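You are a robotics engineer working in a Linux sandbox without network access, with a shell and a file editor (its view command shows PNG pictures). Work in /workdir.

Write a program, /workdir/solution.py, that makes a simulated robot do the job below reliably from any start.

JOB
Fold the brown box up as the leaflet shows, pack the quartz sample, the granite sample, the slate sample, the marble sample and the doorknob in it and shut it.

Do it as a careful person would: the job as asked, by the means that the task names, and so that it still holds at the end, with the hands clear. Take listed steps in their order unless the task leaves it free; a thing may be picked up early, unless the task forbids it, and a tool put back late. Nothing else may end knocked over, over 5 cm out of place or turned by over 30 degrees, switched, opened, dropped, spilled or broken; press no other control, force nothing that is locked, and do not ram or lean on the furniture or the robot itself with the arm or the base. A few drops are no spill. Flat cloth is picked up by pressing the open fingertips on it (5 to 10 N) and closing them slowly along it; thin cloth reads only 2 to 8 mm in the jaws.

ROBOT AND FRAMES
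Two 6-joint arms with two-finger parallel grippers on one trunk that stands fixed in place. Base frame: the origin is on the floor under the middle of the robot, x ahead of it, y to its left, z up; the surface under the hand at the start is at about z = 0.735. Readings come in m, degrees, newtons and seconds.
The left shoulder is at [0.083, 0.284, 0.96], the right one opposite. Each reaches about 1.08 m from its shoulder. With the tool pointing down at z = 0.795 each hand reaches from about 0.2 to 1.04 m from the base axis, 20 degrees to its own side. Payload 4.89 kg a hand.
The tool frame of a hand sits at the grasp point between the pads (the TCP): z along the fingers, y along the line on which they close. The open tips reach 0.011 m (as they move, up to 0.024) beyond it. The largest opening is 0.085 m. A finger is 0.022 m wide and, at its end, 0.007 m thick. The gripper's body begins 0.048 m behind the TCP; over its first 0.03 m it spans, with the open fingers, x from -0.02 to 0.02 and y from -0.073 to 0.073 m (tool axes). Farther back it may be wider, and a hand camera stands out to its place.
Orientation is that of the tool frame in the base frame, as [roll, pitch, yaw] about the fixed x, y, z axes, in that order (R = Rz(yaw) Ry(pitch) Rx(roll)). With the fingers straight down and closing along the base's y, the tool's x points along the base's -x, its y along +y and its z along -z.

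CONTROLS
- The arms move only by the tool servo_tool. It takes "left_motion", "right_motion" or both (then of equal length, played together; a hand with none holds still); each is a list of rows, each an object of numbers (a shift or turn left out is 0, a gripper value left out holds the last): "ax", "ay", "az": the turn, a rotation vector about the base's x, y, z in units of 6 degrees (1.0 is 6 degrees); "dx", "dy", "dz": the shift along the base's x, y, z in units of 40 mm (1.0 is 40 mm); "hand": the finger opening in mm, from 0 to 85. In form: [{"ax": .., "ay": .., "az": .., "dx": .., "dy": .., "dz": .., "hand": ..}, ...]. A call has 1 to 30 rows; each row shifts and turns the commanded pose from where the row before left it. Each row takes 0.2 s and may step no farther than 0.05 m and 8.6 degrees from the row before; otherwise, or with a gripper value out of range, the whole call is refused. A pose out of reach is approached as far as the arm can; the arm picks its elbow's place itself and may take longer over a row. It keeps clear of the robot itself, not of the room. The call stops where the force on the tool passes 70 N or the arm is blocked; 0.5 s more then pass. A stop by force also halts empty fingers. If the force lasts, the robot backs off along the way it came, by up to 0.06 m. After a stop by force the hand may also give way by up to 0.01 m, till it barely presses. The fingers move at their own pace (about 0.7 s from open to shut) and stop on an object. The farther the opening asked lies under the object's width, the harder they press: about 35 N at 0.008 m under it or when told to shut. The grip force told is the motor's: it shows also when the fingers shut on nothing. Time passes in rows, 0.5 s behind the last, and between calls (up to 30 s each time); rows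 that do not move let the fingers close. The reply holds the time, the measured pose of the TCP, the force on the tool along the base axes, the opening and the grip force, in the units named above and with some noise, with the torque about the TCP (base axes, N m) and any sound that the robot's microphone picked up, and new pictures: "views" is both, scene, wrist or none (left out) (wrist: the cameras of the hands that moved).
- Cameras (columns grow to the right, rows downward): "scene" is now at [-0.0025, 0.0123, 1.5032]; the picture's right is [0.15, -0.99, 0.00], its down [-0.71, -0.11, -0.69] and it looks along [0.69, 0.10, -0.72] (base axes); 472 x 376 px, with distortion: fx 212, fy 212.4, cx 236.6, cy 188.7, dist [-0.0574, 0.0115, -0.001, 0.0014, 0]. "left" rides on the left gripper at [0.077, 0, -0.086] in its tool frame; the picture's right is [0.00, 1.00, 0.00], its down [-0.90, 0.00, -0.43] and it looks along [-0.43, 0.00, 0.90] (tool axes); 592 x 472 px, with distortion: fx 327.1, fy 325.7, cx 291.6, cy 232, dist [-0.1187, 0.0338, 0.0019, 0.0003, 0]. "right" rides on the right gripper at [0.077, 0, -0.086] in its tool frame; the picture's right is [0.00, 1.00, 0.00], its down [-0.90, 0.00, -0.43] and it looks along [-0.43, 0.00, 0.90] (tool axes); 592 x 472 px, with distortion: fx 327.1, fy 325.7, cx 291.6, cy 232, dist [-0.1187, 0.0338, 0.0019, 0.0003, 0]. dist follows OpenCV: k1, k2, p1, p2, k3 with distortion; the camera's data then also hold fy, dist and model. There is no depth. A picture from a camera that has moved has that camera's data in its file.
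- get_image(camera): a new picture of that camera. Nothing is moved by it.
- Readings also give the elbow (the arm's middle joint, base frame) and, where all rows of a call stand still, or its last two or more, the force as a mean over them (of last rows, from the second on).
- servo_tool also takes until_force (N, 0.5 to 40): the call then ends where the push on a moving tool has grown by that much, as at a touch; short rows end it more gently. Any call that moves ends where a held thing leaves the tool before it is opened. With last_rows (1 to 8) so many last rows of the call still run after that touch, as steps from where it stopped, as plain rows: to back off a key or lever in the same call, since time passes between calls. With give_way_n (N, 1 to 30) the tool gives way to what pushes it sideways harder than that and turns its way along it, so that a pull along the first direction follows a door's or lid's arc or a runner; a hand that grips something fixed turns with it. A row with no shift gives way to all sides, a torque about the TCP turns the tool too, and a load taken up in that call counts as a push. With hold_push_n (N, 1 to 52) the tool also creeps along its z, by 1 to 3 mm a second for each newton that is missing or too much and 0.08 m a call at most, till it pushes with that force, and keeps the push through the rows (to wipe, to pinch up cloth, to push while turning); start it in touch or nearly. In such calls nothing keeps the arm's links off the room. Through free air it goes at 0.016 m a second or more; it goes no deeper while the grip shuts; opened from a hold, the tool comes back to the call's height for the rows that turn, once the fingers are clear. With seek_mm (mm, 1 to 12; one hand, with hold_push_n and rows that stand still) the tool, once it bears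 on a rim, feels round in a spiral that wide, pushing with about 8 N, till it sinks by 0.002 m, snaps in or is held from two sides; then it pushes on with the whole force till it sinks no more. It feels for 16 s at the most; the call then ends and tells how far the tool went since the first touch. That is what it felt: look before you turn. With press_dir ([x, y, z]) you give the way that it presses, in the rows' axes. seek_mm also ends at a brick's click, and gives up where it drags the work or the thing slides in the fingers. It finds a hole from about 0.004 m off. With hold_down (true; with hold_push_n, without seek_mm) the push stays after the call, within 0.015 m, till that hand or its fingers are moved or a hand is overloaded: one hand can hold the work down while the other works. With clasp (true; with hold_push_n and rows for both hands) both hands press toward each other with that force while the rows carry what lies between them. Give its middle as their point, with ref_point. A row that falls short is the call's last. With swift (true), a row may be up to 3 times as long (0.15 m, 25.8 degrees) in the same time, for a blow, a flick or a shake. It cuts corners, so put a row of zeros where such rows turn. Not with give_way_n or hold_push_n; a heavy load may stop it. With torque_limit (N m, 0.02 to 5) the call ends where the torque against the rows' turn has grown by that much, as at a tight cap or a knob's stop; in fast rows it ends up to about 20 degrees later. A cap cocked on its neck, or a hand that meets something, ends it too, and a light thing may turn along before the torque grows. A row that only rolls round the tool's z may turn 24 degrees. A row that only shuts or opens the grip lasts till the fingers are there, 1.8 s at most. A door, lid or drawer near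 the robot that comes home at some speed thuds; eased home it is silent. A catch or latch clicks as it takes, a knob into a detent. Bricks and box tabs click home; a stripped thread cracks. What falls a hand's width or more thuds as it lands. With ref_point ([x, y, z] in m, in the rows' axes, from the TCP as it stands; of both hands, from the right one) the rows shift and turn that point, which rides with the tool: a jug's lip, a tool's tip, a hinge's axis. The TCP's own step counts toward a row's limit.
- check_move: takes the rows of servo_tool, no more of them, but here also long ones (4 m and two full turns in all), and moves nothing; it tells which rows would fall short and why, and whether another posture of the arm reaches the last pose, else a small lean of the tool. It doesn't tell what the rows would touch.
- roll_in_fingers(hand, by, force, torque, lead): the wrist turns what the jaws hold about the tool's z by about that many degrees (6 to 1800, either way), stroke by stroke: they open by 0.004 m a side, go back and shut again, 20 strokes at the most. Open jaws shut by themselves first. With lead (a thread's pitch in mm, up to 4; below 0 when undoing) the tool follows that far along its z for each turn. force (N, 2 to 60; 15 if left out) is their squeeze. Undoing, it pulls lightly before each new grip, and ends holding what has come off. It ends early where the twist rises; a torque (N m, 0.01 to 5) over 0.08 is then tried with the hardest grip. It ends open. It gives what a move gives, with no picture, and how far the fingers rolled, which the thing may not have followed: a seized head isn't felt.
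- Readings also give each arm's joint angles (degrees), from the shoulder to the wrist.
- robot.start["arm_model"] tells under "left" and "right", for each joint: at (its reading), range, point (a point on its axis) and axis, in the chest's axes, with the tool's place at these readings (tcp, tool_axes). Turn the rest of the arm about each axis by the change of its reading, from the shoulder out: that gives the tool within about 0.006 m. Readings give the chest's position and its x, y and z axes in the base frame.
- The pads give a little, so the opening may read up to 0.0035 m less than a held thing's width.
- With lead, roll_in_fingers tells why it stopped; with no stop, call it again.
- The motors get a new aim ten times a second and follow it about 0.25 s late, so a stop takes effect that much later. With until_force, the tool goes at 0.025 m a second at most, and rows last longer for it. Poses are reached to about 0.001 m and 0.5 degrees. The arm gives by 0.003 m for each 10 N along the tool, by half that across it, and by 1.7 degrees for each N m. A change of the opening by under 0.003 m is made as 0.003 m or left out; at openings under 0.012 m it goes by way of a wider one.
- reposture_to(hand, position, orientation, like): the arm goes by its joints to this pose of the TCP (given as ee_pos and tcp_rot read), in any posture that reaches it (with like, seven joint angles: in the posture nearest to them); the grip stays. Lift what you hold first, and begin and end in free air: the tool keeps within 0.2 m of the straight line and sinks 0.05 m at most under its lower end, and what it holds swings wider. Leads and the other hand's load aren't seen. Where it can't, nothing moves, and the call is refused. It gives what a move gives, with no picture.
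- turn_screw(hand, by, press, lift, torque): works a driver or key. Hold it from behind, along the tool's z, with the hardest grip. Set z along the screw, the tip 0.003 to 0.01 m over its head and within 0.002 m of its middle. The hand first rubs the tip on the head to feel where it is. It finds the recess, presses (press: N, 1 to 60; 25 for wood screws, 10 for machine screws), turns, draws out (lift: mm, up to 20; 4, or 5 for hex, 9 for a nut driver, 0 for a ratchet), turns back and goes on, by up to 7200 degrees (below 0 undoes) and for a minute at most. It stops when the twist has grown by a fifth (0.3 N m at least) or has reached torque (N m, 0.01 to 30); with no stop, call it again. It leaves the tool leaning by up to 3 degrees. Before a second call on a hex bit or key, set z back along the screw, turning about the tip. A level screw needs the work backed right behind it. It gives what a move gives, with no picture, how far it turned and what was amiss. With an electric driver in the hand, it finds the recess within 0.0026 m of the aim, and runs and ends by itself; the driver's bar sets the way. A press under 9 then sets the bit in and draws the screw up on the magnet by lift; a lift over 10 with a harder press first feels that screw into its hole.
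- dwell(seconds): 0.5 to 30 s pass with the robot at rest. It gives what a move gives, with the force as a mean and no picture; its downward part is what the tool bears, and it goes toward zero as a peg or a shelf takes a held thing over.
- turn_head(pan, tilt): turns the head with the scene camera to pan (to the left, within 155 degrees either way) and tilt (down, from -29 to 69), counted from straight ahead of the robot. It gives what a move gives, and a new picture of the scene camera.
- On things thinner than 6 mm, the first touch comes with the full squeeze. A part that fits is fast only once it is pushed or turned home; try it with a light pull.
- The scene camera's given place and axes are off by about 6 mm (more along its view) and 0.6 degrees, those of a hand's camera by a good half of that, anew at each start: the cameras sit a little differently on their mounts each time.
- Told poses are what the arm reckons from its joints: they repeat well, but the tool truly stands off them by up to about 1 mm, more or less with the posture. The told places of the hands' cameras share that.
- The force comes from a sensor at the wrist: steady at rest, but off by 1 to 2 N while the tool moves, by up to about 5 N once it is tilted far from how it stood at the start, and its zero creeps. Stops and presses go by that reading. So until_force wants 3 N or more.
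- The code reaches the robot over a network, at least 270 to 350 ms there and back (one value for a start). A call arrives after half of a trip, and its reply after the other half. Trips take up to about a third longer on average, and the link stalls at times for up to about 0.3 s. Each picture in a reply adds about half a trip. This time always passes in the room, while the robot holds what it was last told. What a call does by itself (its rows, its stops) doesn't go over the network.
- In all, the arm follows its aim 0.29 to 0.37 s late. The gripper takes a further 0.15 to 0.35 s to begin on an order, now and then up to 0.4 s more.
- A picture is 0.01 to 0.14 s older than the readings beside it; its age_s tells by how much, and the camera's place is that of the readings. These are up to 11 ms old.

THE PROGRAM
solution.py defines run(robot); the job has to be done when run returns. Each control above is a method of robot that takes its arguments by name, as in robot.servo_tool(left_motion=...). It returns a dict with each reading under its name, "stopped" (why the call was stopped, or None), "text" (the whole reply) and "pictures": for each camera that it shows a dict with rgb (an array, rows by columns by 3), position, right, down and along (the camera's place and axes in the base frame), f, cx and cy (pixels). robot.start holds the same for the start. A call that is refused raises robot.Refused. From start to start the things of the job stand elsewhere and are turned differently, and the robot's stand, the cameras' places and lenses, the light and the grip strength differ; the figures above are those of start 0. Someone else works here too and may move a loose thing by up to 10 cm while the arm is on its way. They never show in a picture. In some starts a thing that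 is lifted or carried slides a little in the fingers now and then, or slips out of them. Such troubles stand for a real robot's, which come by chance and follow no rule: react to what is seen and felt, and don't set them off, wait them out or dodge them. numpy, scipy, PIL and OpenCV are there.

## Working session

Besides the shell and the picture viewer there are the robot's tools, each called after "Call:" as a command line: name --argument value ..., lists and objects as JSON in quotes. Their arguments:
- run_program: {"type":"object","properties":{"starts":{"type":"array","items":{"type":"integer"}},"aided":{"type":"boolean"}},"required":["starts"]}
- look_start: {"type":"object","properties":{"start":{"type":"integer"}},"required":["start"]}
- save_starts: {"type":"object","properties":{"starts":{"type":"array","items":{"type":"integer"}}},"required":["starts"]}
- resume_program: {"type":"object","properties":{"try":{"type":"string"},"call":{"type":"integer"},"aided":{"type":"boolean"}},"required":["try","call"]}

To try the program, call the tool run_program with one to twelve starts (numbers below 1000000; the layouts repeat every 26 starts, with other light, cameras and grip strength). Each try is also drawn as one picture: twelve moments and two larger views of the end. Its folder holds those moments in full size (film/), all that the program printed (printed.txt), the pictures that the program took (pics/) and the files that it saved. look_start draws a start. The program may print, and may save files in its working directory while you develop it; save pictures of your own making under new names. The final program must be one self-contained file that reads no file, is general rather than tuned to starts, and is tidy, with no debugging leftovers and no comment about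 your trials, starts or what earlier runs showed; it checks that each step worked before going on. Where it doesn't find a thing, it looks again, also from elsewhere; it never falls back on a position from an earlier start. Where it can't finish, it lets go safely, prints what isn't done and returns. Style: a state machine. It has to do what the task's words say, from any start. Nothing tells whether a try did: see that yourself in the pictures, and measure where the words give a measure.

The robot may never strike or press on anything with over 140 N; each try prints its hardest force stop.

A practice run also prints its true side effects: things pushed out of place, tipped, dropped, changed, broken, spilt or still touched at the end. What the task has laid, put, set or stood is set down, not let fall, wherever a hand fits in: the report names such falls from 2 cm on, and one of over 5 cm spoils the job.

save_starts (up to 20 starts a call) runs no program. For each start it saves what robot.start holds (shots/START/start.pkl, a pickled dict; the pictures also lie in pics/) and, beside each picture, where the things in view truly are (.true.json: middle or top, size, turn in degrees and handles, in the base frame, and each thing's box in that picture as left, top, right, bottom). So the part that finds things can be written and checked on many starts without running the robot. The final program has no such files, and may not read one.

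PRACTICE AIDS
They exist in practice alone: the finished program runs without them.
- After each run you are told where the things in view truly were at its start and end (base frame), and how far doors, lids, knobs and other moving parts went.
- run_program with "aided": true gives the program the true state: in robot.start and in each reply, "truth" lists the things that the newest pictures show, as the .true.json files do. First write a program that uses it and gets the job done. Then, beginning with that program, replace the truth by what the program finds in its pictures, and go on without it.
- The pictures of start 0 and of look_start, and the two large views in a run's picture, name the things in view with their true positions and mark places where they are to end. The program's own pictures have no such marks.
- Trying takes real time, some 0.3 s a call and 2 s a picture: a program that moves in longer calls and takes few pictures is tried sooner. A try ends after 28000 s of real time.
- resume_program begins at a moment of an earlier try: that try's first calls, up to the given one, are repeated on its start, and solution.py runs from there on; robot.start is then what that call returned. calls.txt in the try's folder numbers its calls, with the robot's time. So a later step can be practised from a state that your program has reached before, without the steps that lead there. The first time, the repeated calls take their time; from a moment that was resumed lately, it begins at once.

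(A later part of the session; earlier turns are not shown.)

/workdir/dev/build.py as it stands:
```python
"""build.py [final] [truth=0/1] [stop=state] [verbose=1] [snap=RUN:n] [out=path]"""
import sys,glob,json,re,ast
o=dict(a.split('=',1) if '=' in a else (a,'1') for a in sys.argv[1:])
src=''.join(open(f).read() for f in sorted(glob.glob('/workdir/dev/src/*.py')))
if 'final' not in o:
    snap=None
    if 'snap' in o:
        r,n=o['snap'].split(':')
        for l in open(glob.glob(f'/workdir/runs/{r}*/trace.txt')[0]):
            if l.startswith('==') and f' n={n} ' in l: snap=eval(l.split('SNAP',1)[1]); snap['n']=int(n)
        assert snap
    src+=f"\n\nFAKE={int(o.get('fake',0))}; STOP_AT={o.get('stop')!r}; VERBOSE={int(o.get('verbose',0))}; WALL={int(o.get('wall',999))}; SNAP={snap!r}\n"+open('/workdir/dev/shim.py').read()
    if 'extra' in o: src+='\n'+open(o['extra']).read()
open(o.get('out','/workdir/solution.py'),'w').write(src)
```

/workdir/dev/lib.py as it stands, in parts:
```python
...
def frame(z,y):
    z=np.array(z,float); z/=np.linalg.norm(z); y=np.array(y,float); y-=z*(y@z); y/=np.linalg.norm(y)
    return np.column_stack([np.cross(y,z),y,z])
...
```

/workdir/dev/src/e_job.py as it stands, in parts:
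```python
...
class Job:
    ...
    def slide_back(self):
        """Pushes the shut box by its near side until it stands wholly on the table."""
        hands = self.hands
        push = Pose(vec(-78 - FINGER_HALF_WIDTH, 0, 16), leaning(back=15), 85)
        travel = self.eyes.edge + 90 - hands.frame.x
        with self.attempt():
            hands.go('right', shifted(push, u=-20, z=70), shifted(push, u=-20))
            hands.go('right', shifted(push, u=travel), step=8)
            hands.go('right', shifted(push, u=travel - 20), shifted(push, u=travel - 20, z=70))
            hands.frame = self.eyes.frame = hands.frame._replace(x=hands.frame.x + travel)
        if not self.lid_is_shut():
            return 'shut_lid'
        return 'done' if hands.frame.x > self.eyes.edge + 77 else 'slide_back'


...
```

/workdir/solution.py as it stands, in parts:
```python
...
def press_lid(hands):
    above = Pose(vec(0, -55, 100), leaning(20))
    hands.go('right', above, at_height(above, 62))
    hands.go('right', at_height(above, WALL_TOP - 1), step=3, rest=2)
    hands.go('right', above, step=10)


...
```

```bash
cd /workdir; cat dev/src/a_base.py dev/src/b_hands.py
```

```text
"""Fold the flat brown box, pack the four samples and the doorknob in it and shut it.

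Lengths are in millimetres and angles in degrees. Most poses are given in the box frame: its origin is on the
table under the middle of the box's base, u points away from the robot, v toward the lid and z up.

Card springs back, so every crease is bent well past its right angle while the other hand holds the work down.
After each step a hand camera measures where the box is and how its panels stand.
"""
from collections import Counter, namedtuple
from contextlib import contextmanager
from itertools import product
import re
import weakref

import cv2
import numpy as np
from scipy import ndimage, optimize
from scipy.spatial import KDTree
from scipy.spatial.transform import Rotation

X, Y, Z = np.eye(3)
HANDS = ('left', 'right')
TABLE_Z = 735.0


class Setback(Exception):
    """A step could not be carried out."""


def sin(angle):
    return np.sin(np.radians(angle))


def cos(angle):
    return np.cos(np.radians(angle))


def vec(*parts):
    return np.array(parts, float)


def turned(axis, angle):
    return Rotation.from_rotvec(np.asarray(axis) * np.radians(angle)).as_matrix()


def wrapped(angle, period=360):
    return (angle + period / 2) % period - period / 2


# ------------------------------------------------------------------ the box

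CARD = 3.0
WALL_TOP = 51.0
Panel = namedtuple('Panel', 'parent hinge out outline')


def both_halves(half):
    return half + [(-u, v) for u, v in reversed(half)]


def cut_pattern():
    """Each panel's parent, a point of its crease, the way it extends from there and its outline, all laid flat."""
    panels = {
        'base': Panel(None, (0, 0), (0, 1), both_halves([(76.5, -81.6), (76.5, 81.6)])),
        'front wall': Panel('base', (0, -81.6), (0, -1), both_halves([(76.5, -81.6), (76.5, -129.8)])),
        'wall top': Panel('front wall', (0, -129.8), (0, -1), both_halves([(73.5, -129.8), (73.5, -136.6)])),
        'inner wall': Panel('wall top', (0, -136.6), (0, -1), both_halves(
            [(73.5, -136.6), (70.5, -183), (58, -183), (58, -185.7), (25, -185.7), (25, -183)])),
        'back wall': Panel('base', (0, 81.6), (0, 1), both_halves([(76.5, 81.6), (76.5, 129.7)])),
        'lid': Panel('back wall', (0, 129.7), (0, 1), both_halves([(72, 129.7), (72, 282.8)])),
        'flap': Panel('lid', (0, 282.8), (0, 1), both_halves([(66.5, 282.8), (55.5, 321.5)])),
    }
    for name, s in (('near', -1), ('far', 1)):
        side = f'{name} side'
        for panel, parent, (u, v), (du, dv), outline in (
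                (side, 'base', (76.5, 0), (1, 0), [(76.5, -78.3), (124.5, -78.3), (124.5, 78.3), (76.5, 78.3)]),
                (f'{name} front ear', side, (76.5, -78.3), (0, -1),
                 [(79.5, -78.3), (79.5, -138.5), (112, -138.5), (122.5, -119), (122.5, -78.3)]),
                (f'{name} back ear', side, (76.5, 78.3), (0, 1),
                 [(79.5, 78.3), (79.5, 132.5), (112, 132.5), (122.5, 113), (122.5, 78.3)]),
                (f'{name} wing', 'lid', (72, 235), (1, 0),
                 [(72, 135), (88, 142), (102, 157), (111.5, 178), (111.5, 259), (72, 275)])):
            panels[panel] = Panel(parent, (s * u, v), (s * du, dv), [(s * a, b) for a, b in outline])
    return panels


PANELS = cut_pattern()


def reach_of(name):
    """How far a panel extends from its crease."""
    panel = PANELS[name]
    return max(np.subtract(corner, panel.hinge) @ panel.out for corner in panel.outline)


class Crease(namedtuple('Crease', 'point out up')):
    """A point of a crease, and the panel's direction and inner normal before it is bent."""

    def direction(self, angle):
        return self.out * cos(angle) + self.up * sin(angle)

    def normal(self, angle):
        return self.up * cos(angle) - self.out * sin(angle)

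    def back(self, angle, radius):
        """The point on the panel's outer face at this distance from the crease."""
        return self.point + radius * self.direction(angle) - CARD / 2 * self.normal(angle)

    def moved(self, shift):
        return self._replace(point=self.point + shift)


def placing(name, angles):
    """The turn and shift that take a panel from the flat pattern to where it stands, in the box frame."""
    panel = PANELS[name]
    if panel.parent is None:
        return np.eye(3), np.zeros(3)
    turn, shift = placing(panel.parent, angles)
    bend = turned(np.cross(vec(*panel.out, 0), Z), angles.get(name, 0))
    hinge = vec(*panel.hinge, CARD / 2)
    return turn @ bend, shift + turn @ (hinge - bend @ hinge)


def crease_of(name, angles=None):
    panel = PANELS[name]
    turn, shift = placing(panel.parent, angles or {})
    return Crease(turn @ vec(*panel.hinge, CARD / 2) + shift, turn @ vec(*panel.out, 0), turn @ Z)


class Frame(namedtuple('Frame', 'x y yaw')):
    """A frame that lies on the table."""

    @property
    def axes(self):
        return turned(Z, self.yaw)

    def to_base(self, points):
        return np.asarray(points) @ self.axes.T + vec(self.x, self.y, TABLE_Z)

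    def from_base(self, points):
        return (np.asarray(points) - vec(self.x, self.y, TABLE_Z)) @ self.axes


# ------------------------------------------------------------------ the hands

Pose = namedtuple('Pose', 'tip axes opening', defaults=[0])
DOWN = turned(Y, 180)
STILL = {'dx': 0.0}
FINGER_HALF_WIDTH = 11.0
FINGER_HALF_THICKNESS = 7.0
GIVE = 0.45                 # how far the arm yields to a push, per newton
DRAG_LAG = 4.5              # how far a dragging hand moves before the card follows
SHUT_FINGERS = np.array([(x, side * np.interp(depth, [0, 25, 60], [6.5, 7.5, 28]), -depth)
                         for x in (-FINGER_HALF_WIDTH, FINGER_HALF_WIDTH) for side in (-1, 1) for depth in range(50)])


def leaning(right=0, back=0, yaw=0):
    """Fingers down, the wrist leaning to the right (-v) and back toward the robot (-u); yaw turns all of it."""
    return turned(Z, yaw) @ turned(Y, -back) @ turned(X, right) @ DOWN


def finger_reach(opening):
    """How far the fingertips reach beyond the TCP: they swing on an arc."""
    return np.sqrt(57.5 ** 2 - (min(opening, 85) / 2 - 5.5) ** 2) - 33


def finger_at(point, axes, opening, side):
    """The pose that puts the tip of one finger (on side +-1 of the tool's y) at this point."""
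    return Pose(point - side * opening / 2 * axes[:, 1], axes, opening)


def finger_hull(pose):
    """Points in and on both fingers, which thicken toward the gripper's body."""
    depths = np.arange(0, 62, 3)
    points = [(x, side * (pose.opening / 2 + share * thickness), -depth)
              for depth, thickness in zip(depths, np.interp(depths, (8, 12, 34, 41), (6.5, 11.5, 11.5, 31)))
              for x, side, share in product((-FINGER_HALF_WIDTH, 0, FINGER_HALF_WIDTH), (-1, 1), (0, 0.33, 0.67, 1))]
    return pose.tip + points @ pose.axes.T


def shifted(pose, u=0, v=0, z=0):
    return pose._replace(tip=pose.tip + vec(u, v, z))


def at_height(pose, z):
    return pose._replace(tip=vec(*pose.tip[:2], z))


class Hands:
    """Moves the fingertips along paths that are given in a frame on the table."""

    def __init__(self, robot):
        self.robot, self.reply, self.frame = robot, robot.start, Frame(0, 0, 0)
        self.aim, self.told_opening, self.clicks = {}, {}, 0
        for hand in HANDS:
            self.aim[hand] = self.tcp(hand)
            self.told_opening[hand] = min(round(self.opening(hand)), 85)

    def call(self, control, **arguments):
        self.reply = getattr(self.robot, control)(**arguments)
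        self.clicks += sum(line.count('click') for line in self.reply['text'].splitlines() if line.startswith('heard'))
        return self.reply

    def tcp(self, hand):
        axes = Rotation.from_euler('xyz', self.reply[hand + '_tcp_rot'], degrees=True).as_matrix()
        return 1000 * np.array(self.reply[hand + '_ee_pos']), axes

    def opening(self, hand):
        return 1000 * self.reply[hand + '_opening']

    def grips(self, hand):
        return self.reply[hand + '_gripper_force'] > 10 and self.opening(hand) > 4

    def force(self, hand):
        return np.array(self.reply[hand + '_ft_force']) @ self.frame.axes

    def pose(self, hand):
        """Where the hand is, with the opening that it was last told."""
        position, axes = self.tcp(hand)
        opening = self.told_opening[hand]
        tip = self.frame.from_base(position + finger_reach(opening) * axes[:, 2])
        return Pose(tip, self.frame.axes.T @ axes, opening)

    def target(self, pose):
        axes = self.frame.axes @ pose.axes
        return self.frame.to_base(pose.tip) - finger_reach(pose.opening) * axes[:, 2], axes

    def rows(self, paths, step, turn):
        """Rows that take the hands through their paths in step, and the row at which each waypoint is reached."""
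        legs = {}
        for hand, path in paths.items():
            stops = [self.aim[hand]] + [self.target(pose) for pose in path]
            legs[hand] = [(b[0] - a[0], Rotation.from_matrix(b[1] @ a[1].T).as_rotvec(degrees=True))
                          for a, b in zip(stops, stops[1:])]
        counts = np.max([[max(1, np.linalg.norm(shift) / step, np.linalg.norm(spin) / turn) for shift, spin in leg]
                         for leg in legs.values()], axis=0)
        counts = np.ceil(counts).astype(int)
        rows = {hand: [] for hand in paths}
        for hand, path in paths.items():
            opening = self.told_opening[hand]
            for pose, (shift, spin), count in zip(path, legs[hand], counts):
                row = dict(zip(('dx', 'dy', 'dz', 'ax', 'ay', 'az'), (np.r_[shift / 40, spin / 6] / count).tolist()))
                first = row if pose.opening == opening else dict(row, hand=float(pose.opening))
                rows[hand] += [first] + [row] * (count - 1)
                opening = pose.opening
        return rows, np.cumsum(counts)

    def play(self, rows, options):
        """Returns None if all rows ran as asked, else the number of the row in which they stopped, and why."""
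        total = len(next(iter(rows.values())))
        for first in range(0, total, 30):
            motions = {hand + '_motion': part[first:first + 30] for hand, part in rows.items()}
            reply = self.call('servo_tool', **motions, **options)
            if reply['stopped']:
                row = re.search(r'row (\d+)', reply['stopped'])
                return first + (int(row.group(1)) if row else 1), reply['stopped']
            if 'out of reach' in reply['text']:
                return first + 30, 'out of reach'
        return None

    def move(self, step=45, turn=8, rest=0, carrying=False, touch=None, **paths):
        """Runs through the hands' waypoints; returns False if a touch or the loss of the load ended it early."""
        for _ in range(4):
            rows, ends = self.rows(paths, step, turn)
            stop = self.play({hand: part + [STILL] * rest for hand, part in rows.items()},
                             {'until_force': touch} if touch else {})
            if stop is None:
                for hand, path in paths.items():
                    self.aim[hand], self.told_opening[hand] = self.target(path[-1]), path[-1].opening
                return True
            row, reason = stop
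            leg = min(np.searchsorted(ends, row), len(ends) - 1)
            for hand, path in paths.items():
                self.aim[hand], self.told_opening[hand] = self.tcp(hand), path[leg].opening
            if 'held thing' in reason:
                if carrying and not all(map(self.grips, paths)):
                    return False
            elif reason != 'out of reach':
                if touch and 'limit' not in reason:
                    return False
                break
            paths = {hand: path[leg:] for hand, path in paths.items()}
        raise Setback(reason)

    def go(self, hand, *path, **how):
        return self.move(**{hand: path}, **how)

    def settle(self, hand, *path, **how):
        """A move that ends at rest in free air, where the aim can be set right after a press."""
        self.go(hand, *path, rest=1, **how)
        if np.linalg.norm(self.aim[hand][0] - self.tcp(hand)[0]) > 1.5:
            self.aim[hand] = self.tcp(hand)

    def rise(self, hand, height):
        pose = self.pose(hand)
        self.settle(hand, at_height(pose, max(pose.tip[2], height)))

    def grip(self, hand, opening):
        self.call('servo_tool', **{hand + '_motion': [{'hand': float(opening)}]})
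        self.told_opening[hand] = opening
        return self.opening(hand)

    def wait(self, seconds):
        if seconds:
            self.call('dwell', seconds=seconds)

    def hold_down(self, hand, newtons=35):
        """Presses down from just above the card and keeps pressing until this hand moves again."""
        self.call('servo_tool', **{hand + '_motion': [STILL] * 6},
                  hold_push_n=newtons, hold_down=True, press_dir=[0, 0, -1])
        self.bear(hand)
        if self.force(hand)[2] < 0.7 * newtons - 2:
            raise Setback(f'the {hand} hand does not bear on anything')

    def gather(self, hand, newtons=8):
        """Presses the open fingertips on cloth and closes them slowly along it."""
        self.hold_down(hand, newtons)
        openings = [*np.arange(self.told_opening[hand] - 6, 12, -6), 0, 0, 0, 0]
        self.call('servo_tool', **{hand + '_motion': [{'hand': float(opening)} for opening in openings]},
                  hold_push_n=newtons, press_dir=[0, 0, -1])
        self.told_opening[hand] = 0
        self.bear(hand)

    def drag(self, goal, newtons=10, **presses):
        """Presses the fingertips on the card below them and slides it along until the frame lies at the goal."""
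        start, change = np.array(self.frame), np.subtract(goal, self.frame)
        count = int(np.clip(max(np.hypot(*change[:2]) / 7, abs(change[2]) / 1.5), 3, 21))
        stops = [Frame(*(start + share * change)) for share in np.linspace(0, 1, count + 1)[1:]]
        paths = {hand: [pose._replace(tip=self.frame.from_base(stop.to_base(pose.tip)),
                                      axes=self.frame.axes.T @ stop.axes @ pose.axes) for stop in stops]
                 for hand, pose in presses.items()}
        for hand, path in paths.items():
            travel = path[-1].tip - presses[hand].tip
            path.append(shifted(path[-1], *travel * (0.07 + DRAG_LAG / (np.linalg.norm(travel) + 0.5))))
        rows, _ = self.rows(paths, 45, 8)
        self.call('servo_tool', **{hand + '_motion': [STILL] * 6 + rows[hand] + [STILL] * 2 for hand in rows},
                  hold_push_n=newtons, press_dir=[0, 0, -1])
        self.frame = goal
        for hand in presses:
            self.bear(hand)

    def bear(self, hand):
        """Takes note that a press has left the arm's aim below the place where its hand is."""
        position, axes = self.tcp(hand)
        self.aim[hand] = position - GIVE * self.force(hand)[2] * Z, axes

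    def picture(self, hand):
        """A picture from the hand's camera; with a grainy camera, the mean of several."""
        def take():
            return self.robot.get_image(camera=hand)['pictures'][hand]

        picture = take()
        rgb = picture['rgb'].astype(np.float32)
        grain = np.median(np.abs(rgb - cv2.GaussianBlur(rgb, (0, 0), 1.5))[:250]) / rgb[:250].mean()
        more = [take()['rgb'] for _ in range(min(3, int(8000 * grain ** 2)))]
        return dict(picture, rgb=np.mean([rgb] + more, axis=0, dtype=np.float32))
```

```bash
cd /workdir; cp -r dev/src dev/src_054; python3 - <<'EOF'
p='dev/src/e_job.py'
s=open(p).read()
s=s.replace('''        """Pushes the shut box by its near side until it stands wholly on the table."""''','''        """Pushes the shut box by its near side until it stands wholly on the table. The push may ease the lid up."""''')
s=s.replace('''            hands.frame = self.eyes.frame = hands.frame._replace(x=hands.frame.x + travel)
''','''            hands.frame = self.eyes.frame = hands.frame._replace(x=hands.frame.x + travel)
            press_lid(hands)
''')
open(p,'w').write(s)
EOF
python3 dev/build.py final; diff solution.py dev/solution_054.py; awk 'length>120' solution.py | wc -l; sed -n 1,60p dev/fake.py
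```

```text
1795c1795
<         """Pushes the shut box by its near side until it stands wholly on the table. The push may ease the lid up."""
---
>         """Pushes the shut box by its near side until it stands wholly on the table."""
1804d1803
<             press_lid(hands)
0
"""kinematic stand-in: runs the dev build with nominal outcomes, checks reach of every row"""
import sys,json,pickle,subprocess,numpy as np
sys.path.insert(0,'/workdir/dev'); import kin,vis
from scipy.spatial.transform import Rotation as Rot
if 'NB' not in __import__('os').environ: subprocess.run('python3 /workdir/dev/build.py fake=1 out=/workdir/dev/fake_sol.py',shell=True)
import fake_sol as S
class Refused(Exception): pass
class Fake:
    Refused=Refused
    def __init__(s,k):
        s.st=pickle.load(open(f'/workdir/shots/{k}/start.pkl','rb')); s.T=vis.truth(k); s.t=0; s.bad={}; s.calls=0; s.pics=0; s.margin={}
        s.p={h:np.array(s.st[h+'_ee_pos']) for h in S.HANDS}; s.R={h:Rot.from_euler('xyz',s.st[h+'_tcp_rot'],degrees=True).as_matrix() for h in S.HANDS}
        s.w={h:85. for h in S.HANDS}; s.q={h:np.array(s.st[h+'_joint angles'])[kin.IDX] for h in S.HANDS}; s.f={h:np.zeros(3) for h in S.HANDS}
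        s.start=s.rep(); s.start['truth']=list(s.T.values())
    def rep(s):
        r=dict(stopped=None,text='heard: click, click',clock=s.t,pictures={'left':None,'right':None})
        for h in S.HANDS:
            w=s.w[h]
            if S.D.state=='roll_front' and w==0: w=9.2
            g=S.D.state=='pack' and w==12
            if g: w=36
            r.update({h+'_ee_pos':s.p[h].tolist(),h+'_tcp_rot':Rot.from_matrix(s.R[h]).as_euler('xyz',degrees=True).tolist(),h+'_opening':w/1000,h+'_gripper_force':35*g,h+'_ft_force':s.f[h].tolist()})
        return r
    def servo_tool(s,**k):
        s.calls+=1
        for h in S.HANDS:
            rows=k.get(h+'_motion')
            if not rows: continue
            assert len(rows)<=30
            s.f[h]=np.array([0,0,35.]) if k.get('hold_down') else np.zeros(3)
            for i,r in enumerate(rows):
                d=np.array([r.get(a,0) for a in ('dx','dy','dz')])*.04; a=np.array([r.get(a,0) for a in ('ax','ay','az')])*6
                assert np.linalg.norm(d)<=.05 and np.linalg.norm(a)<=8.6
                s.p[h]=s.p[h]+d; s.R[h]=Rot.from_rotvec(a,degrees=True).as_matrix()@s.R[h]; s.w[h]=r.get('hand',s.w[h])
                if (i%3==2 or i==len(rows)-1) and (d.any() or a.any()) or i==len(rows)-1:
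                    q,e=kin.ik(h,s.p[h],s.R[h],s.q[h]); s.q[h]=q; key=(S.D.state,h[0])
                    if e>1: s.bad[key]=max(s.bad.get(key,0),round(e))
                    elif q[2]<14: s.margin[key]=min(s.margin.get(key,99),round(q[2]))
                    if q[2]<10: s.q[h]=np.r_[q[:2],15,q[3:]]
        s.t+=len(k.get('left_motion') or k['right_motion'])*.2+.85
        return s.rep()
    def dwell(s,seconds): s.t+=seconds+.35; return s.rep()
    def get_image(s,camera): s.t+=.5; s.pics+=1; return s.rep()
NOM={'fold_far_side':{'far side':89},'fold_near_side':{'near side':93,'near front ear':-30,'far front ear':-30},'fold_front_ears':{'near side':82,'far side':84},
 'square_sides':{'near side':90,'far side':90},'shift_box':{'near back ear':-28,'far back ear':-28},'fold_flap':{'flap':68},'free_lid':{'back wall':31}}
ED=json.load(open('/workdir/dev/edges.json'))
def one(k):
    r=Fake(k); E=S.RealEyes; S.D.truth={}
    c,yaw=vis.boxpose({n:t for n,t in r.T.items() if 'centre' in t})
    def fb(self,v):
        self.frame=S.Frame(c[0]*1000,c[1]*1000,np.degrees(yaw)) if S.D.state=='survey' else S.D.job.hands.frame; return True
    def track(self,v,names,panels,cases,least): self.angles.update(cases[0]); self.angles.update(NOM.get(S.D.state,{})); return True
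    def fe(self,v): self.edge=ED[k][2]; return True
    def th(n): return S.Thing(S.UPRIGHT[n=='doorknob'],S.Frame(*(np.array(r.T[n]['centre'][:2])*1000),r.T[n]['yaw']+90*(r.T[n]['size'][0]<r.T[n]['size'][1])),8,1,np.array(S.THINGS[n][1]))
    E.find_blank=fb; E.track=track; E.calibrate=lambda s,v,f:True; E.find_edge=fe; E.closer=lambda s,v,t:t
    E.things=lambda s,v:[th(n) for n in S.THINGS]
    E.cloth_on_blank=lambda s,v: [[S.Snag(1,40,S.vec(66,200,0),S.vec(102,220,0))],[S.Snag(1,40,S.vec(92,200,0),S.vec(128,220,0))],[S.Snag(-1,40,S.vec(112,95,0),S.vec(148,90,0))],[]][min(S.D.job.visits['free_blank'],3)] if k in (5,6,10,17,22,24) else []
    E.contents=lambda s,v:[S.Thing(S.UPRIGHT[n=='doorknob'],S.Frame(*s.frame.to_base(S.vec(*S.PLACES[n],0))[:2],0),1.5,1,0) for n in list(S.THINGS)[:S.D.job.visits['pack']-1]]
    op=S.peel; S.peel=lambda *a,**k:op(*a,**k) or True
    S.run(r); S.peel=op
```

```bash
cd /workdir; python3 dev/fake.py 0 4 13 19 2>&1 | tail -12; cmp solution.py dev/solution_054.py; python3 dev/build.py final; cp solution.py dev/solution_058.py; python3 -c "import ast;ast.parse(open('solution.py').read())"
```

```text
The box is folded, packed and shut.
END t544 n273  {}
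0 edge 550.0 y 132 calls 231 pics 38 BAD {} tight {}
The box is folded, packed and shut.
END t545 n546  {}
4 edge 550.0 y 31 calls 231 pics 38 BAD {} tight {}
The box is folded, packed and shut.
END t548 n819  {}
13 edge 650.0 y 32 calls 231 pics 38 BAD {} tight {}
The box is folded, packed and shut.
END t546 n1092  {}
19 edge 650.0 y 174 calls 231 pics 38 BAD {} tight {}
solution.py dev/solution_054.py differ: byte 88930, line 1795
```

Call:
run_program --starts '[290,296,297,298,299,300,301,302,303,304,305,306]' --aided false

```text
start 290: the program ran to its end; ended at 740 s after 306 calls; force stops 0; side effects: none; picture: runs/058_start290/film.png
truly, at the start (base frame, m): brown box middle [0.68, 0.141, 0.736], turned -2.0 degrees; quartz sample middle [0.654, -0.195, 0.753], turned -88.0 degrees; brown box inside top [0.68, 0.143, 0.738], turned -2.0 degrees; granite sample middle [0.651, -0.128, 0.753], turned -88.0 degrees; slate sample middle [0.74, -0.192, 0.753], turned -88.0 degrees; marble sample middle [0.737, -0.124, 0.753], turned -88.0 degrees; doorknob middle [0.814, -0.155, 0.754], turned -88.0 degrees; brown box back wall middle [0.684, 0.247, 0.736], turned to -0.0 degrees (shut 90.0, open 0.0); brown box right side middle [0.78, 0.137, 0.736], turned to -0.0 degrees (shut 90.0, open 0.0); brown box left side middle [0.579, 0.146, 0.736], turned to -0.0 degrees (shut 90.0, open 0.0); brown box right back ear middle [0.785, 0.242, 0.736], turned to 0.0 degrees (shut 90.0, open 0.0); brown box left back ear middle [0.584, 0.251, 0.736], turned to 0.0 degrees (shut 90.0, open 0.0); brown box front wall middle [0.675, 0.036, 0.736], turned to -0.0 degrees (shut 90.0, open 0.0); brown box lid middle [0.688, 0.347, 0.736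], turned to 0.0 degrees (shut 90.0, open 0.0); brown box wall top middle [0.674, 0.008, 0.736], turned to -0.0 degrees (shut 90.0, open 0.0); brown box right front ear middle [0.775, 0.03, 0.736], turned to -0.0 degrees (shut 90.0, open 0.0)
truly, at the end (base frame, m): brown box middle [0.641, 0.034, 0.736], turned 0.0 degrees; brown box inside top [0.641, 0.035, 0.738], turned 0.0 degrees; slate sample middle [0.608, 0.049, 0.748], turned -90.0 degrees; marble sample middle [0.674, 0.05, 0.748], turned -90.0 degrees; doorknob middle [0.64, 0.089, 0.749], turned 4.0 degrees; brown box wall top middle [0.641, -0.045, 0.785], turned to 85.5 degrees (shut 90.0, open 0.0); brown box lid middle [0.641, 0.041, 0.783], turned to 93.4 degrees (shut 90.0, open 0.0); brown box lid flap middle [0.641, -0.037, 0.763], turned to 86.3 degrees (shut 90.0, open 0.0); brown box inner wall middle [0.641, -0.041, 0.761], turned to 93.7 degrees (shut 90.0, open 0.0); brown box front wall middle [0.641, -0.048, 0.761], turned to 89.4 degrees (shut 90.0, open 0.0); brown box right lid wing middle [0.711, 0.038, 0.765], turned to 95.3 degrees (shut 90.0, open 0.0); brown box right side middle [0.717, 0.034, 0.761], turned to 89.8 degrees (shut 90.0, open 0.0); brown box left lid wing middle [0.572, 0.037, 0.765], turned to 98.5 degrees (shut 90.0, open 0.0); brown box left side middle [0.564, 0.033, 0.761], turned to 89.8 degrees (shut 90.0, open 0.0); brown box right back ear middle [0.69, 0.112, 0.761], turned to 89.4 degrees (shut 90.0, open 0.0); brown box back wall middle [0.64, 0.116, 0.761], turned to 87.5 degrees (shut 90.0, open 0.0)
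truly, parts that move: brown box back wall turns from 90 (shut) to 0 (open) degrees: -0 at the start, -0.3 to 90.5 on the way, 87.5 at the end; brown box right side turns from 90 (shut) to 0 (open) degrees: -0 at the start, -0 to 156.3 on the way, 89.8 at the end; brown box left side turns from 90 (shut) to 0 (open) degrees: -0 at the start, -0 to 152.7 on the way, 89.8 at the end; brown box right back ear turns from 90 (shut) to 0 (open) degrees: 0 at the start, -63.9 to 172 on the way, 89.4 at the end; brown box left back ear turns from 90 (shut) to 0 (open) degrees: 0 at the start, -51.9 to 172 on the way, 89.4 at the end; brown box front wall turns from 90 (shut) to 0 (open) degrees: -0 at the start, -0 to 90.8 on the way, 89.4 at the end; brown box lid turns from 90 (shut) to 0 (open) degrees: 0 at the start, -0.9 to 93.4 on the way, 93.4 at the end; brown box wall top turns from 90 (shut) to 0 (open) degrees: -0 at the start, -0 to 97.9 on the way, 85.5 at the end
The thing has slipped out of the fingers.
The thing has slipped out of the fingers.
The box is folded, packed and shut.

start 296: the program ran to its end; ended at 250 s after 96 calls; force stops 0; side effects: none; picture: runs/058_start296/film.png
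truly, at the start (base frame, m): brown box middle [0.869, 0.236, 0.738], turned -5.0 degrees; quartz sample middle [0.77, -0.091, 0.753], turned -90.0 degrees; brown box inside top [0.869, 0.237, 0.74], turned -5.0 degrees; granite sample middle [0.77, -0.023, 0.753], turned -90.0 degrees; slate sample middle [0.856, -0.091, 0.753], turned -90.0 degrees; marble sample middle [0.856, -0.023, 0.753], turned -90.0 degrees; doorknob middle [0.932, -0.057, 0.754], turned -90.0 degrees; brown box left back ear middle [0.779, 0.35, 0.738], turned to -0.0 degrees (shut 90.0, open 0.0); brown box left side middle [0.768, 0.245, 0.737], turned to 0.2 degrees (shut 90.0, open 0.0); brown box left lid wing middle [0.798, 0.453, 0.737], turned to 0.0 degrees (shut 90.0, open 0.0); brown box back wall middle [0.879, 0.341, 0.739], turned to -0.7 degrees (shut 90.0, open 0.0); brown box left front ear middle [0.759, 0.138, 0.737], turned to 0.5 degrees (shut 90.0, open 0.0); brown box lid middle [0.888, 0.441, 0.738], turned to -0.3 degrees (shut 90.0, open 0.0); brown box lid flap middle [0.897, 0.537, 0.737], turned to 0.0 degrees (shut 90.0, open 0.0); brown box front wall middle [0.859, 0.13, 0.738], turned to 0.3 degrees (shut 90.0, open 0.0); brown box wall top middle [0.856, 0.103, 0.737], turned to 0.0 degrees (shut 90.0, open 0.0)
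truly, at the end (base frame, m): brown box middle [0.87, 0.266, 0.737], turned 11.0 degrees; quartz sample middle [0.77, -0.091, 0.753], turned -90.0 degrees; brown box inside top [0.869, 0.267, 0.739], turned 11.0 degrees; granite sample middle [0.77, -0.023, 0.753], turned -90.0 degrees; slate sample middle [0.856, -0.091, 0.753], turned -90.0 degrees; marble sample middle [0.856, -0.023, 0.753], turned -90.0 degrees; doorknob middle [0.932, -0.057, 0.754], turned -90.0 degrees; blue swatch board middle [0.85, -0.057, 0.739], turned -90.0 degrees; brown box back wall middle [0.85, 0.37, 0.738], turned to -0.4 degrees (shut 90.0, open 0.0); brown box right back ear middle [0.948, 0.388, 0.74], turned to 0.6 degrees (shut 90.0, open 0.0); brown box right side middle [0.969, 0.285, 0.739], turned to 1.6 degrees (shut 90.0, open 0.0); brown box left back ear middle [0.751, 0.35, 0.738], turned to 0.2 degrees (shut 90.0, open 0.0); brown box left side middle [0.771, 0.247, 0.737], turned to 1.2 degrees (shut 90.0, open 0.0); brown box lid middle [0.83, 0.468, 0.737], turned to -0.1 degrees (shut 90.0, open 0.0); brown box front wall middle [0.89, 0.162, 0.737], turned to 0.7 degrees (shut 90.0, open 0.0); brown box right lid wing middle [0.919, 0.489, 0.738], turned to 1.2 degrees (shut 90.0, open 0.0)
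truly, parts that move: brown box left back ear turns from 90 (shut) to 0 (open) degrees: -0 at the start, -0 to 0.2 on the way, 0.2 at the end; brown box left side turns from 90 (shut) to 0 (open) degrees: 0.2 at the start, 0.2 to 1.3 on the way, 1.2 at the end; brown box left lid wing turns from 90 (shut) to 0 (open) degrees: 0 at the start, 0 to 0 on the way, 0 at the end; brown box back wall turns from 90 (shut) to 0 (open) degrees: -0.7 at the start, -0.7 to 0.9 on the way, -0.4 at the end; brown box left front ear turns from 90 (shut) to 0 (open) degrees: 0.5 at the start, 0.4 to 0.5 on the way, 0.4 at the end; brown box lid turns from 90 (shut) to 0 (open) degrees: -0.3 at the start, -0.3 to 0.9 on the way, -0.1 at the end; brown box lid flap turns from 90 (shut) to 0 (open) degrees: 0 at the start, 0 to 0 on the way, 0 at the end; brown box front wall turns from 90 (shut) to 0 (open) degrees: 0.3 at the start, 0.3 to 0.8 on the way, 0.7 at the end
Could not get the flat box free of the cloth: the cloth is stuck in the card, and would be dragged along.
Not done: get the flat box free of the cloth; slide the flat box to the edge of the table; measure the flat box closely; fold the far side up; fold the near side up; fold the front ears in; square the sides; raise the front wall; roll the inner wall in; lock the inner wall; slide the box over to the things; fold the back ears in; raise the back wall; lay the lid back; fold the wings in; fold the flap in; let go of the lid; pack the samples and the doorknob; swing the lid over; shut the lid; slide the box back from the edge.

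start 297: the program ran to its end; ended at 696 s after 276 calls; force stops 0; side effects: none; picture: runs/058_start297/film.png
truly, at the start (base frame, m): brown box middle [0.783, 0.152, 0.736], turned 6.0 degrees; quartz sample middle [0.761, -0.198, 0.753], turned -89.0 degrees; brown box inside top [0.782, 0.154, 0.738], turned 6.0 degrees; granite sample middle [0.76, -0.13, 0.753], turned -89.0 degrees; slate sample middle [0.847, -0.197, 0.753], turned -89.0 degrees; marble sample middle [0.846, -0.129, 0.753], turned -89.0 degrees; doorknob middle [0.923, -0.162, 0.754], turned -89.0 degrees; brown box left back ear middle [0.671, 0.245, 0.736], turned to 0.0 degrees (shut 90.0, open 0.0); brown box left side middle [0.683, 0.141, 0.736], turned to -0.0 degrees (shut 90.0, open 0.0); brown box back wall middle [0.771, 0.257, 0.736], turned to -0.0 degrees (shut 90.0, open 0.0); brown box left lid wing middle [0.669, 0.35, 0.736], turned to 0.0 degrees (shut 90.0, open 0.0); brown box lid middle [0.759, 0.357, 0.736], turned to 0.0 degrees (shut 90.0, open 0.0); brown box left front ear middle [0.695, 0.034, 0.736], turned to -0.0 degrees (shut 90.0, open 0.0); brown box right back ear middle [0.871, 0.268, 0.736], turned to 0.0 degrees (shut 90.0, open 0.0); brown box right lid wing middle [0.849, 0.37, 0.736], turned to 0.0 degrees (shut 90.0, open 0.0); brown box right side middle [0.883, 0.163, 0.736], turned to -0.0 degrees (shut 90.0, open 0.0)
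truly, at the end (base frame, m): brown box middle [0.742, 0.023, 0.736], turned -1.0 degrees; brown box inside top [0.742, 0.024, 0.738], turned -1.0 degrees; slate sample middle [0.71, 0.038, 0.748], turned -92.0 degrees; marble sample middle [0.776, 0.036, 0.748], turned -92.0 degrees; doorknob middle [0.744, 0.077, 0.749], turned 0.0 degrees; brown box wall top middle [0.74, -0.056, 0.785], turned to 84.6 degrees (shut 90.0, open 0.0); brown box lid middle [0.742, 0.03, 0.783], turned to 93.7 degrees (shut 90.0, open 0.0); brown box lid flap middle [0.74, -0.048, 0.762], turned to 86.0 degrees (shut 90.0, open 0.0); brown box inner wall middle [0.74, -0.052, 0.761], turned to 94.5 degrees (shut 90.0, open 0.0); brown box front wall middle [0.74, -0.059, 0.761], turned to 89.4 degrees (shut 90.0, open 0.0); brown box right lid wing middle [0.812, 0.025, 0.764], turned to 97.0 degrees (shut 90.0, open 0.0); brown box right front ear middle [0.788, -0.057, 0.761], turned to 89.6 degrees (shut 90.0, open 0.0); brown box right side middle [0.819, 0.021, 0.761], turned to 89.5 degrees (shut 90.0, open 0.0); brown box left lid wing middle [0.673, 0.028, 0.765], turned to 98.7 degrees (shut 90.0, open 0.0); brown box left side middle [0.666, 0.024, 0.761], turned to 90.1 degrees (shut 90.0, open 0.0); brown box right back ear middle [0.794, 0.1, 0.761], turned to 89.4 degrees (shut 90.0, open 0.0)
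truly, parts that move: brown box left back ear turns from 90 (shut) to 0 (open) degrees: 0 at the start, -53.4 to 172 on the way, 89.4 at the end; brown box left side turns from 90 (shut) to 0 (open) degrees: -0 at the start, -0 to 153.1 on the way, 90.1 at the end; brown box back wall turns from 90 (shut) to 0 (open) degrees: -0 at the start, -0.2 to 90.6 on the way, 87.5 at the end; brown box left lid wing turns from 90 (shut) to 0 (open) degrees: 0 at the start, 0 to 172 on the way, 98.7 at the end; brown box lid turns from 90 (shut) to 0 (open) degrees: 0 at the start, -1.1 to 93.7 on the way, 93.7 at the end; brown box left front ear turns from 90 (shut) to 0 (open) degrees: -0 at the start, -53.4 to 155 on the way, 89.6 at the end; brown box right back ear turns from 90 (shut) to 0 (open) degrees: 0 at the start, -61.3 to 172 on the way, 89.4 at the end; brown box right lid wing turns from 90 (shut) to 0 (open) degrees: 0 at the start, 0 to 169.6 on the way, 97 at the end
The box is folded, packed and shut.

start 298: the program ran to its end; ended at 728 s after 362 calls; force stops 0; side effects: none; picture: runs/058_start298/film.png
truly, at the start (base frame, m): brown box middle [0.737, 0.175, 0.736], turned 16.0 degrees; quartz sample middle [0.652, -0.204, 0.753], turned -83.0 degrees; brown box inside top [0.736, 0.176, 0.738], turned 16.0 degrees; granite sample middle [0.644, -0.136, 0.753], turned -83.0 degrees; slate sample middle [0.738, -0.194, 0.753], turned -83.0 degrees; marble sample middle [0.73, -0.127, 0.753], turned -83.0 degrees; doorknob middle [0.809, -0.152, 0.754], turned -83.0 degrees; brown box back wall middle [0.708, 0.276, 0.736], turned to -0.0 degrees (shut 90.0, open 0.0); brown box left side middle [0.64, 0.147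, 0.736], turned to -0.0 degrees (shut 90.0, open 0.0); brown box left back ear middle [0.611, 0.249, 0.736], turned to 0.0 degrees (shut 90.0, open 0.0); brown box right side middle [0.833, 0.202, 0.736], turned to -0.0 degrees (shut 90.0, open 0.0); brown box right back ear middle [0.805, 0.303, 0.736], turned to 0.0 degrees (shut 90.0, open 0.0); brown box lid middle [0.68, 0.373, 0.736], turned to 0.0 degrees (shut 90.0, open 0.0); brown box front wall middle [0.765, 0.073, 0.736], turned to -0.0 degrees (shut 90.0, open 0.0); brown box left lid wing middle [0.592, 0.351, 0.736], turned to 0.0 degrees (shut 90.0, open 0.0); brown box left front ear middle [0.669, 0.044, 0.736], turned to -0.0 degrees (shut 90.0, open 0.0)
truly, at the end (base frame, m): brown box middle [0.64, 0.029, 0.736], turned 0.0 degrees; brown box inside top [0.64, 0.031, 0.738], turned 0.0 degrees; slate sample middle [0.606, 0.045, 0.748], turned -90.0 degrees; marble sample middle [0.672, 0.045, 0.748], turned -90.0 degrees; doorknob middle [0.64, 0.085, 0.749], turned 7.0 degrees; brown box lid middle [0.64, 0.036, 0.784], turned to 92.8 degrees (shut 90.0, open 0.0); brown box wall top middle [0.639, -0.049, 0.785], turned to 82.3 degrees (shut 90.0, open 0.0); brown box lid flap middle [0.639, -0.041, 0.763], turned to 87.0 degrees (shut 90.0, open 0.0); brown box inner wall middle [0.639, -0.045, 0.762], turned to 96.8 degrees (shut 90.0, open 0.0); brown box right lid wing middle [0.709, 0.033, 0.765], turned to 98.1 degrees (shut 90.0, open 0.0); brown box front wall middle [0.639, -0.052, 0.761], turned to 89.4 degrees (shut 90.0, open 0.0); brown box right front ear middle [0.687, -0.049, 0.761], turned to 89.6 degrees (shut 90.0, open 0.0); brown box right side middle [0.716, 0.029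, 0.761], turned to 89.4 degrees (shut 90.0, open 0.0); brown box left front ear middle [0.592, -0.049, 0.761], turned to 89.6 degrees (shut 90.0, open 0.0); brown box left lid wing middle [0.57, 0.034, 0.765], turned to 97.7 degrees (shut 90.0, open 0.0); brown box left side middle [0.563, 0.03, 0.761], turned to 89.3 degrees (shut 90.0, open 0.0)
truly, parts that move: brown box back wall turns from 90 (shut) to 0 (open) degrees: -0 at the start, -0.6 to 90.5 on the way, 88 at the end; brown box left side turns from 90 (shut) to 0 (open) degrees: -0 at the start, -0 to 150.7 on the way, 89.3 at the end; brown box left back ear turns from 90 (shut) to 0 (open) degrees: 0 at the start, -44.8 to 172 on the way, 89.4 at the end; brown box right side turns from 90 (shut) to 0 (open) degrees: -0 at the start, -0 to 152.3 on the way, 89.4 at the end; brown box right back ear turns from 90 (shut) to 0 (open) degrees: 0 at the start, -50.5 to 171.8 on the way, 89.6 at the end; brown box lid turns from 90 (shut) to 0 (open) degrees: 0 at the start, -1 to 92.8 on the way, 92.8 at the end; brown box front wall turns from 90 (shut) to 0 (open) degrees: -0 at the start, -0 to 91 on the way, 89.4 at the end; brown box left lid wing turns from 90 (shut) to 0 (open) degrees: 0 at the start, 0 to 171.6 on the way, 97.7 at the end
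The box is folded, packed and shut.

start 299: the program ran to its end; ended at 735 s after 331 calls; force stops 0; side effects: none; picture: runs/058_start299/film.png
truly, at the start (base frame, m): brown box middle [0.831, 0.189, 0.736], turned 16.0 degrees; quartz sample middle [0.77, -0.191, 0.753], turned -90.0 degrees; brown box inside top [0.83, 0.191, 0.738], turned 16.0 degrees; granite sample middle [0.77, -0.123, 0.753], turned -90.0 degrees; slate sample middle [0.856, -0.191, 0.753], turned -90.0 degrees; marble sample middle [0.856, -0.123, 0.753], turned -90.0 degrees; doorknob middle [0.932, -0.157, 0.754], turned -90.0 degrees; brown box left back ear middle [0.705, 0.262, 0.736], turned to 0.0 degrees (shut 90.0, open 0.0); brown box left lid wing middle [0.686, 0.365, 0.736], turned to 0.0 degrees (shut 90.0, open 0.0); brown box left side middle [0.734, 0.161, 0.736], turned to -0.0 degrees (shut 90.0, open 0.0); brown box back wall middle [0.801, 0.291, 0.736], turned to -0.0 degrees (shut 90.0, open 0.0); brown box lid middle [0.773, 0.387, 0.736], turned to 0.0 degrees (shut 90.0, open 0.0); brown box lid flap middle [0.747, 0.479, 0.736], turned to 0.0 degrees (shut 90.0, open 0.0); brown box left front ear middle [0.764, 0.058, 0.736], turned to -0.0 degrees (shut 90.0, open 0.0); blue swatch board middle [0.85, -0.157, 0.739], turned -90.0 degrees; brown box right lid wing middle [0.859, 0.415, 0.736], turned to 0.0 degrees (shut 90.0, open 0.0)
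truly, at the end (base frame, m): brown box middle [0.743, 0.03, 0.736], turned -1.0 degrees; brown box inside top [0.743, 0.032, 0.738], turned -1.0 degrees; slate sample middle [0.711, 0.046, 0.748], turned -92.0 degrees; marble sample middle [0.776, 0.043, 0.748], turned -92.0 degrees; doorknob middle [0.744, 0.084, 0.749], turned -1.0 degrees; brown box lid middle [0.743, 0.036, 0.783], turned to 91.8 degrees (shut 90.0, open 0.0); brown box wall top middle [0.741, -0.048, 0.785], turned to 78.7 degrees (shut 90.0, open 0.0); brown box lid flap middle [0.741, -0.041, 0.763], turned to 88.3 degrees (shut 90.0, open 0.0); brown box inner wall middle [0.741, -0.045, 0.762], turned to 100.3 degrees (shut 90.0, open 0.0); brown box front wall middle [0.741, -0.052, 0.761], turned to 89.5 degrees (shut 90.0, open 0.0); brown box right lid wing middle [0.813, 0.031, 0.765], turned to 95.1 degrees (shut 90.0, open 0.0); brown box right front ear middle [0.789, -0.049, 0.761], turned to 89.6 degrees (shut 90.0, open 0.0); brown box right side middle [0.82, 0.028, 0.761], turned to 89.3 degrees (shut 90.0, open 0.0); brown box left front ear middle [0.694, -0.047, 0.761], turned to 89.6 degrees (shut 90.0, open 0.0); brown box left lid wing middle [0.674, 0.034, 0.765], turned to 98.4 degrees (shut 90.0, open 0.0); brown box left side middle [0.666, 0.032, 0.761], turned to 89.3 degrees (shut 90.0, open 0.0)
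truly, parts that move: brown box left back ear turns from 90 (shut) to 0 (open) degrees: 0 at the start, -52.1 to 172 on the way, 89.5 at the end; brown box left lid wing turns from 90 (shut) to 0 (open) degrees: 0 at the start, 0 to 172 on the way, 98.4 at the end; brown box left side turns from 90 (shut) to 0 (open) degrees: -0 at the start, -0 to 152.7 on the way, 89.3 at the end; brown box back wall turns from 90 (shut) to 0 (open) degrees: -0 at the start, -0.3 to 90.6 on the way, 89.2 at the end; brown box lid turns from 90 (shut) to 0 (open) degrees: 0 at the start, -1 to 91.8 on the way, 91.8 at the end; brown box lid flap turns from 90 (shut) to 0 (open) degrees: 0 at the start, 0 to 122.7 on the way, 88.3 at the end; brown box left front ear turns from 90 (shut) to 0 (open) degrees: -0 at the start, -52.1 to 154.8 on the way, 89.6 at the end; brown box right lid wing turns from 90 (shut) to 0 (open) degrees: 0 at the start, 0 to 170.8 on the way, 95.1 at the end
The box is folded, packed and shut.

start 300: the program ran to its end; ended at 720 s after 292 calls; force stops 0; side effects: none; picture: runs/058_start300/film.png
truly, at the start (base frame, m): brown box middle [0.827, 0.178, 0.736], turned -8.0 degrees; quartz sample middle [0.813, -0.15, 0.753], turned -90.0 degrees; brown box inside top [0.827, 0.179, 0.738], turned -8.0 degrees; granite sample middle [0.813, -0.082, 0.753], turned -90.0 degrees; slate sample middle [0.899, -0.15, 0.753], turned -90.0 degrees; marble sample middle [0.899, -0.082, 0.753], turned -90.0 degrees; doorknob middle [0.975, -0.117, 0.754], turned -90.0 degrees; brown box left side middle [0.727, 0.191, 0.736], turned to -0.0 degrees (shut 90.0, open 0.0); brown box left front ear middle [0.713, 0.084,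 0.736], turned to -0.0 degrees (shut 90.0, open 0.0); brown box left back ear middle [0.741, 0.295, 0.736], turned to 0.0 degrees (shut 90.0, open 0.0); brown box front wall middle [0.813, 0.073, 0.736], turned to -0.0 degrees (shut 90.0, open 0.0); blue swatch board middle [0.893, -0.116, 0.739], turned -90.0 degrees; brown box left lid wing middle [0.765, 0.397, 0.736], turned to 0.0 degrees (shut 90.0, open 0.0); brown box back wall middle [0.841, 0.282, 0.736], turned to -0.0 degrees (shut 90.0, open 0.0); brown box wall top middle [0.81, 0.046, 0.736], turned to -0.0 degrees (shut 90.0, open 0.0); brown box inner wall middle [0.806, 0.019, 0.736], turned to 0.0 degrees (shut 90.0, open 0.0)
truly, at the end (base frame, m): brown box middle [0.792, 0.073, 0.736], turned -1.0 degrees; brown box inside top [0.792, 0.074, 0.738], turned -1.0 degrees; slate sample middle [0.76, 0.089, 0.748], turned -92.0 degrees; marble sample middle [0.825, 0.087, 0.748], turned -92.0 degrees; doorknob middle [0.791, 0.128, 0.749], turned -1.0 degrees; brown box lid middle [0.792, 0.078, 0.784], turned to 90.8 degrees (shut 90.0, open 0.0); brown box wall top middle [0.79, -0.006, 0.785], turned to 81.1 degrees (shut 90.0, open 0.0); brown box lid flap middle [0.791, 0.001, 0.764], turned to 89.4 degrees (shut 90.0, open 0.0); brown box inner wall middle [0.79, -0.002, 0.762], turned to 98.0 degrees (shut 90.0, open 0.0); brown box right lid wing middle [0.862, 0.074, 0.765], turned to 96.8 degrees (shut 90.0, open 0.0); brown box front wall middle [0.79, -0.009, 0.761], turned to 89.5 degrees (shut 90.0, open 0.0); brown box right front ear middle [0.838, -0.007, 0.761], turned to 89.6 degrees (shut 90.0, open 0.0); brown box right side middle [0.869, 0.071, 0.761], turned to 89.2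 degrees (shut 90.0, open 0.0); brown box left front ear middle [0.743, -0.005, 0.761], turned to 89.6 degrees (shut 90.0, open 0.0); brown box left lid wing middle [0.723, 0.076, 0.766], turned to 98.5 degrees (shut 90.0, open 0.0); brown box left side middle [0.715, 0.074, 0.761], turned to 89.2 degrees (shut 90.0, open 0.0)
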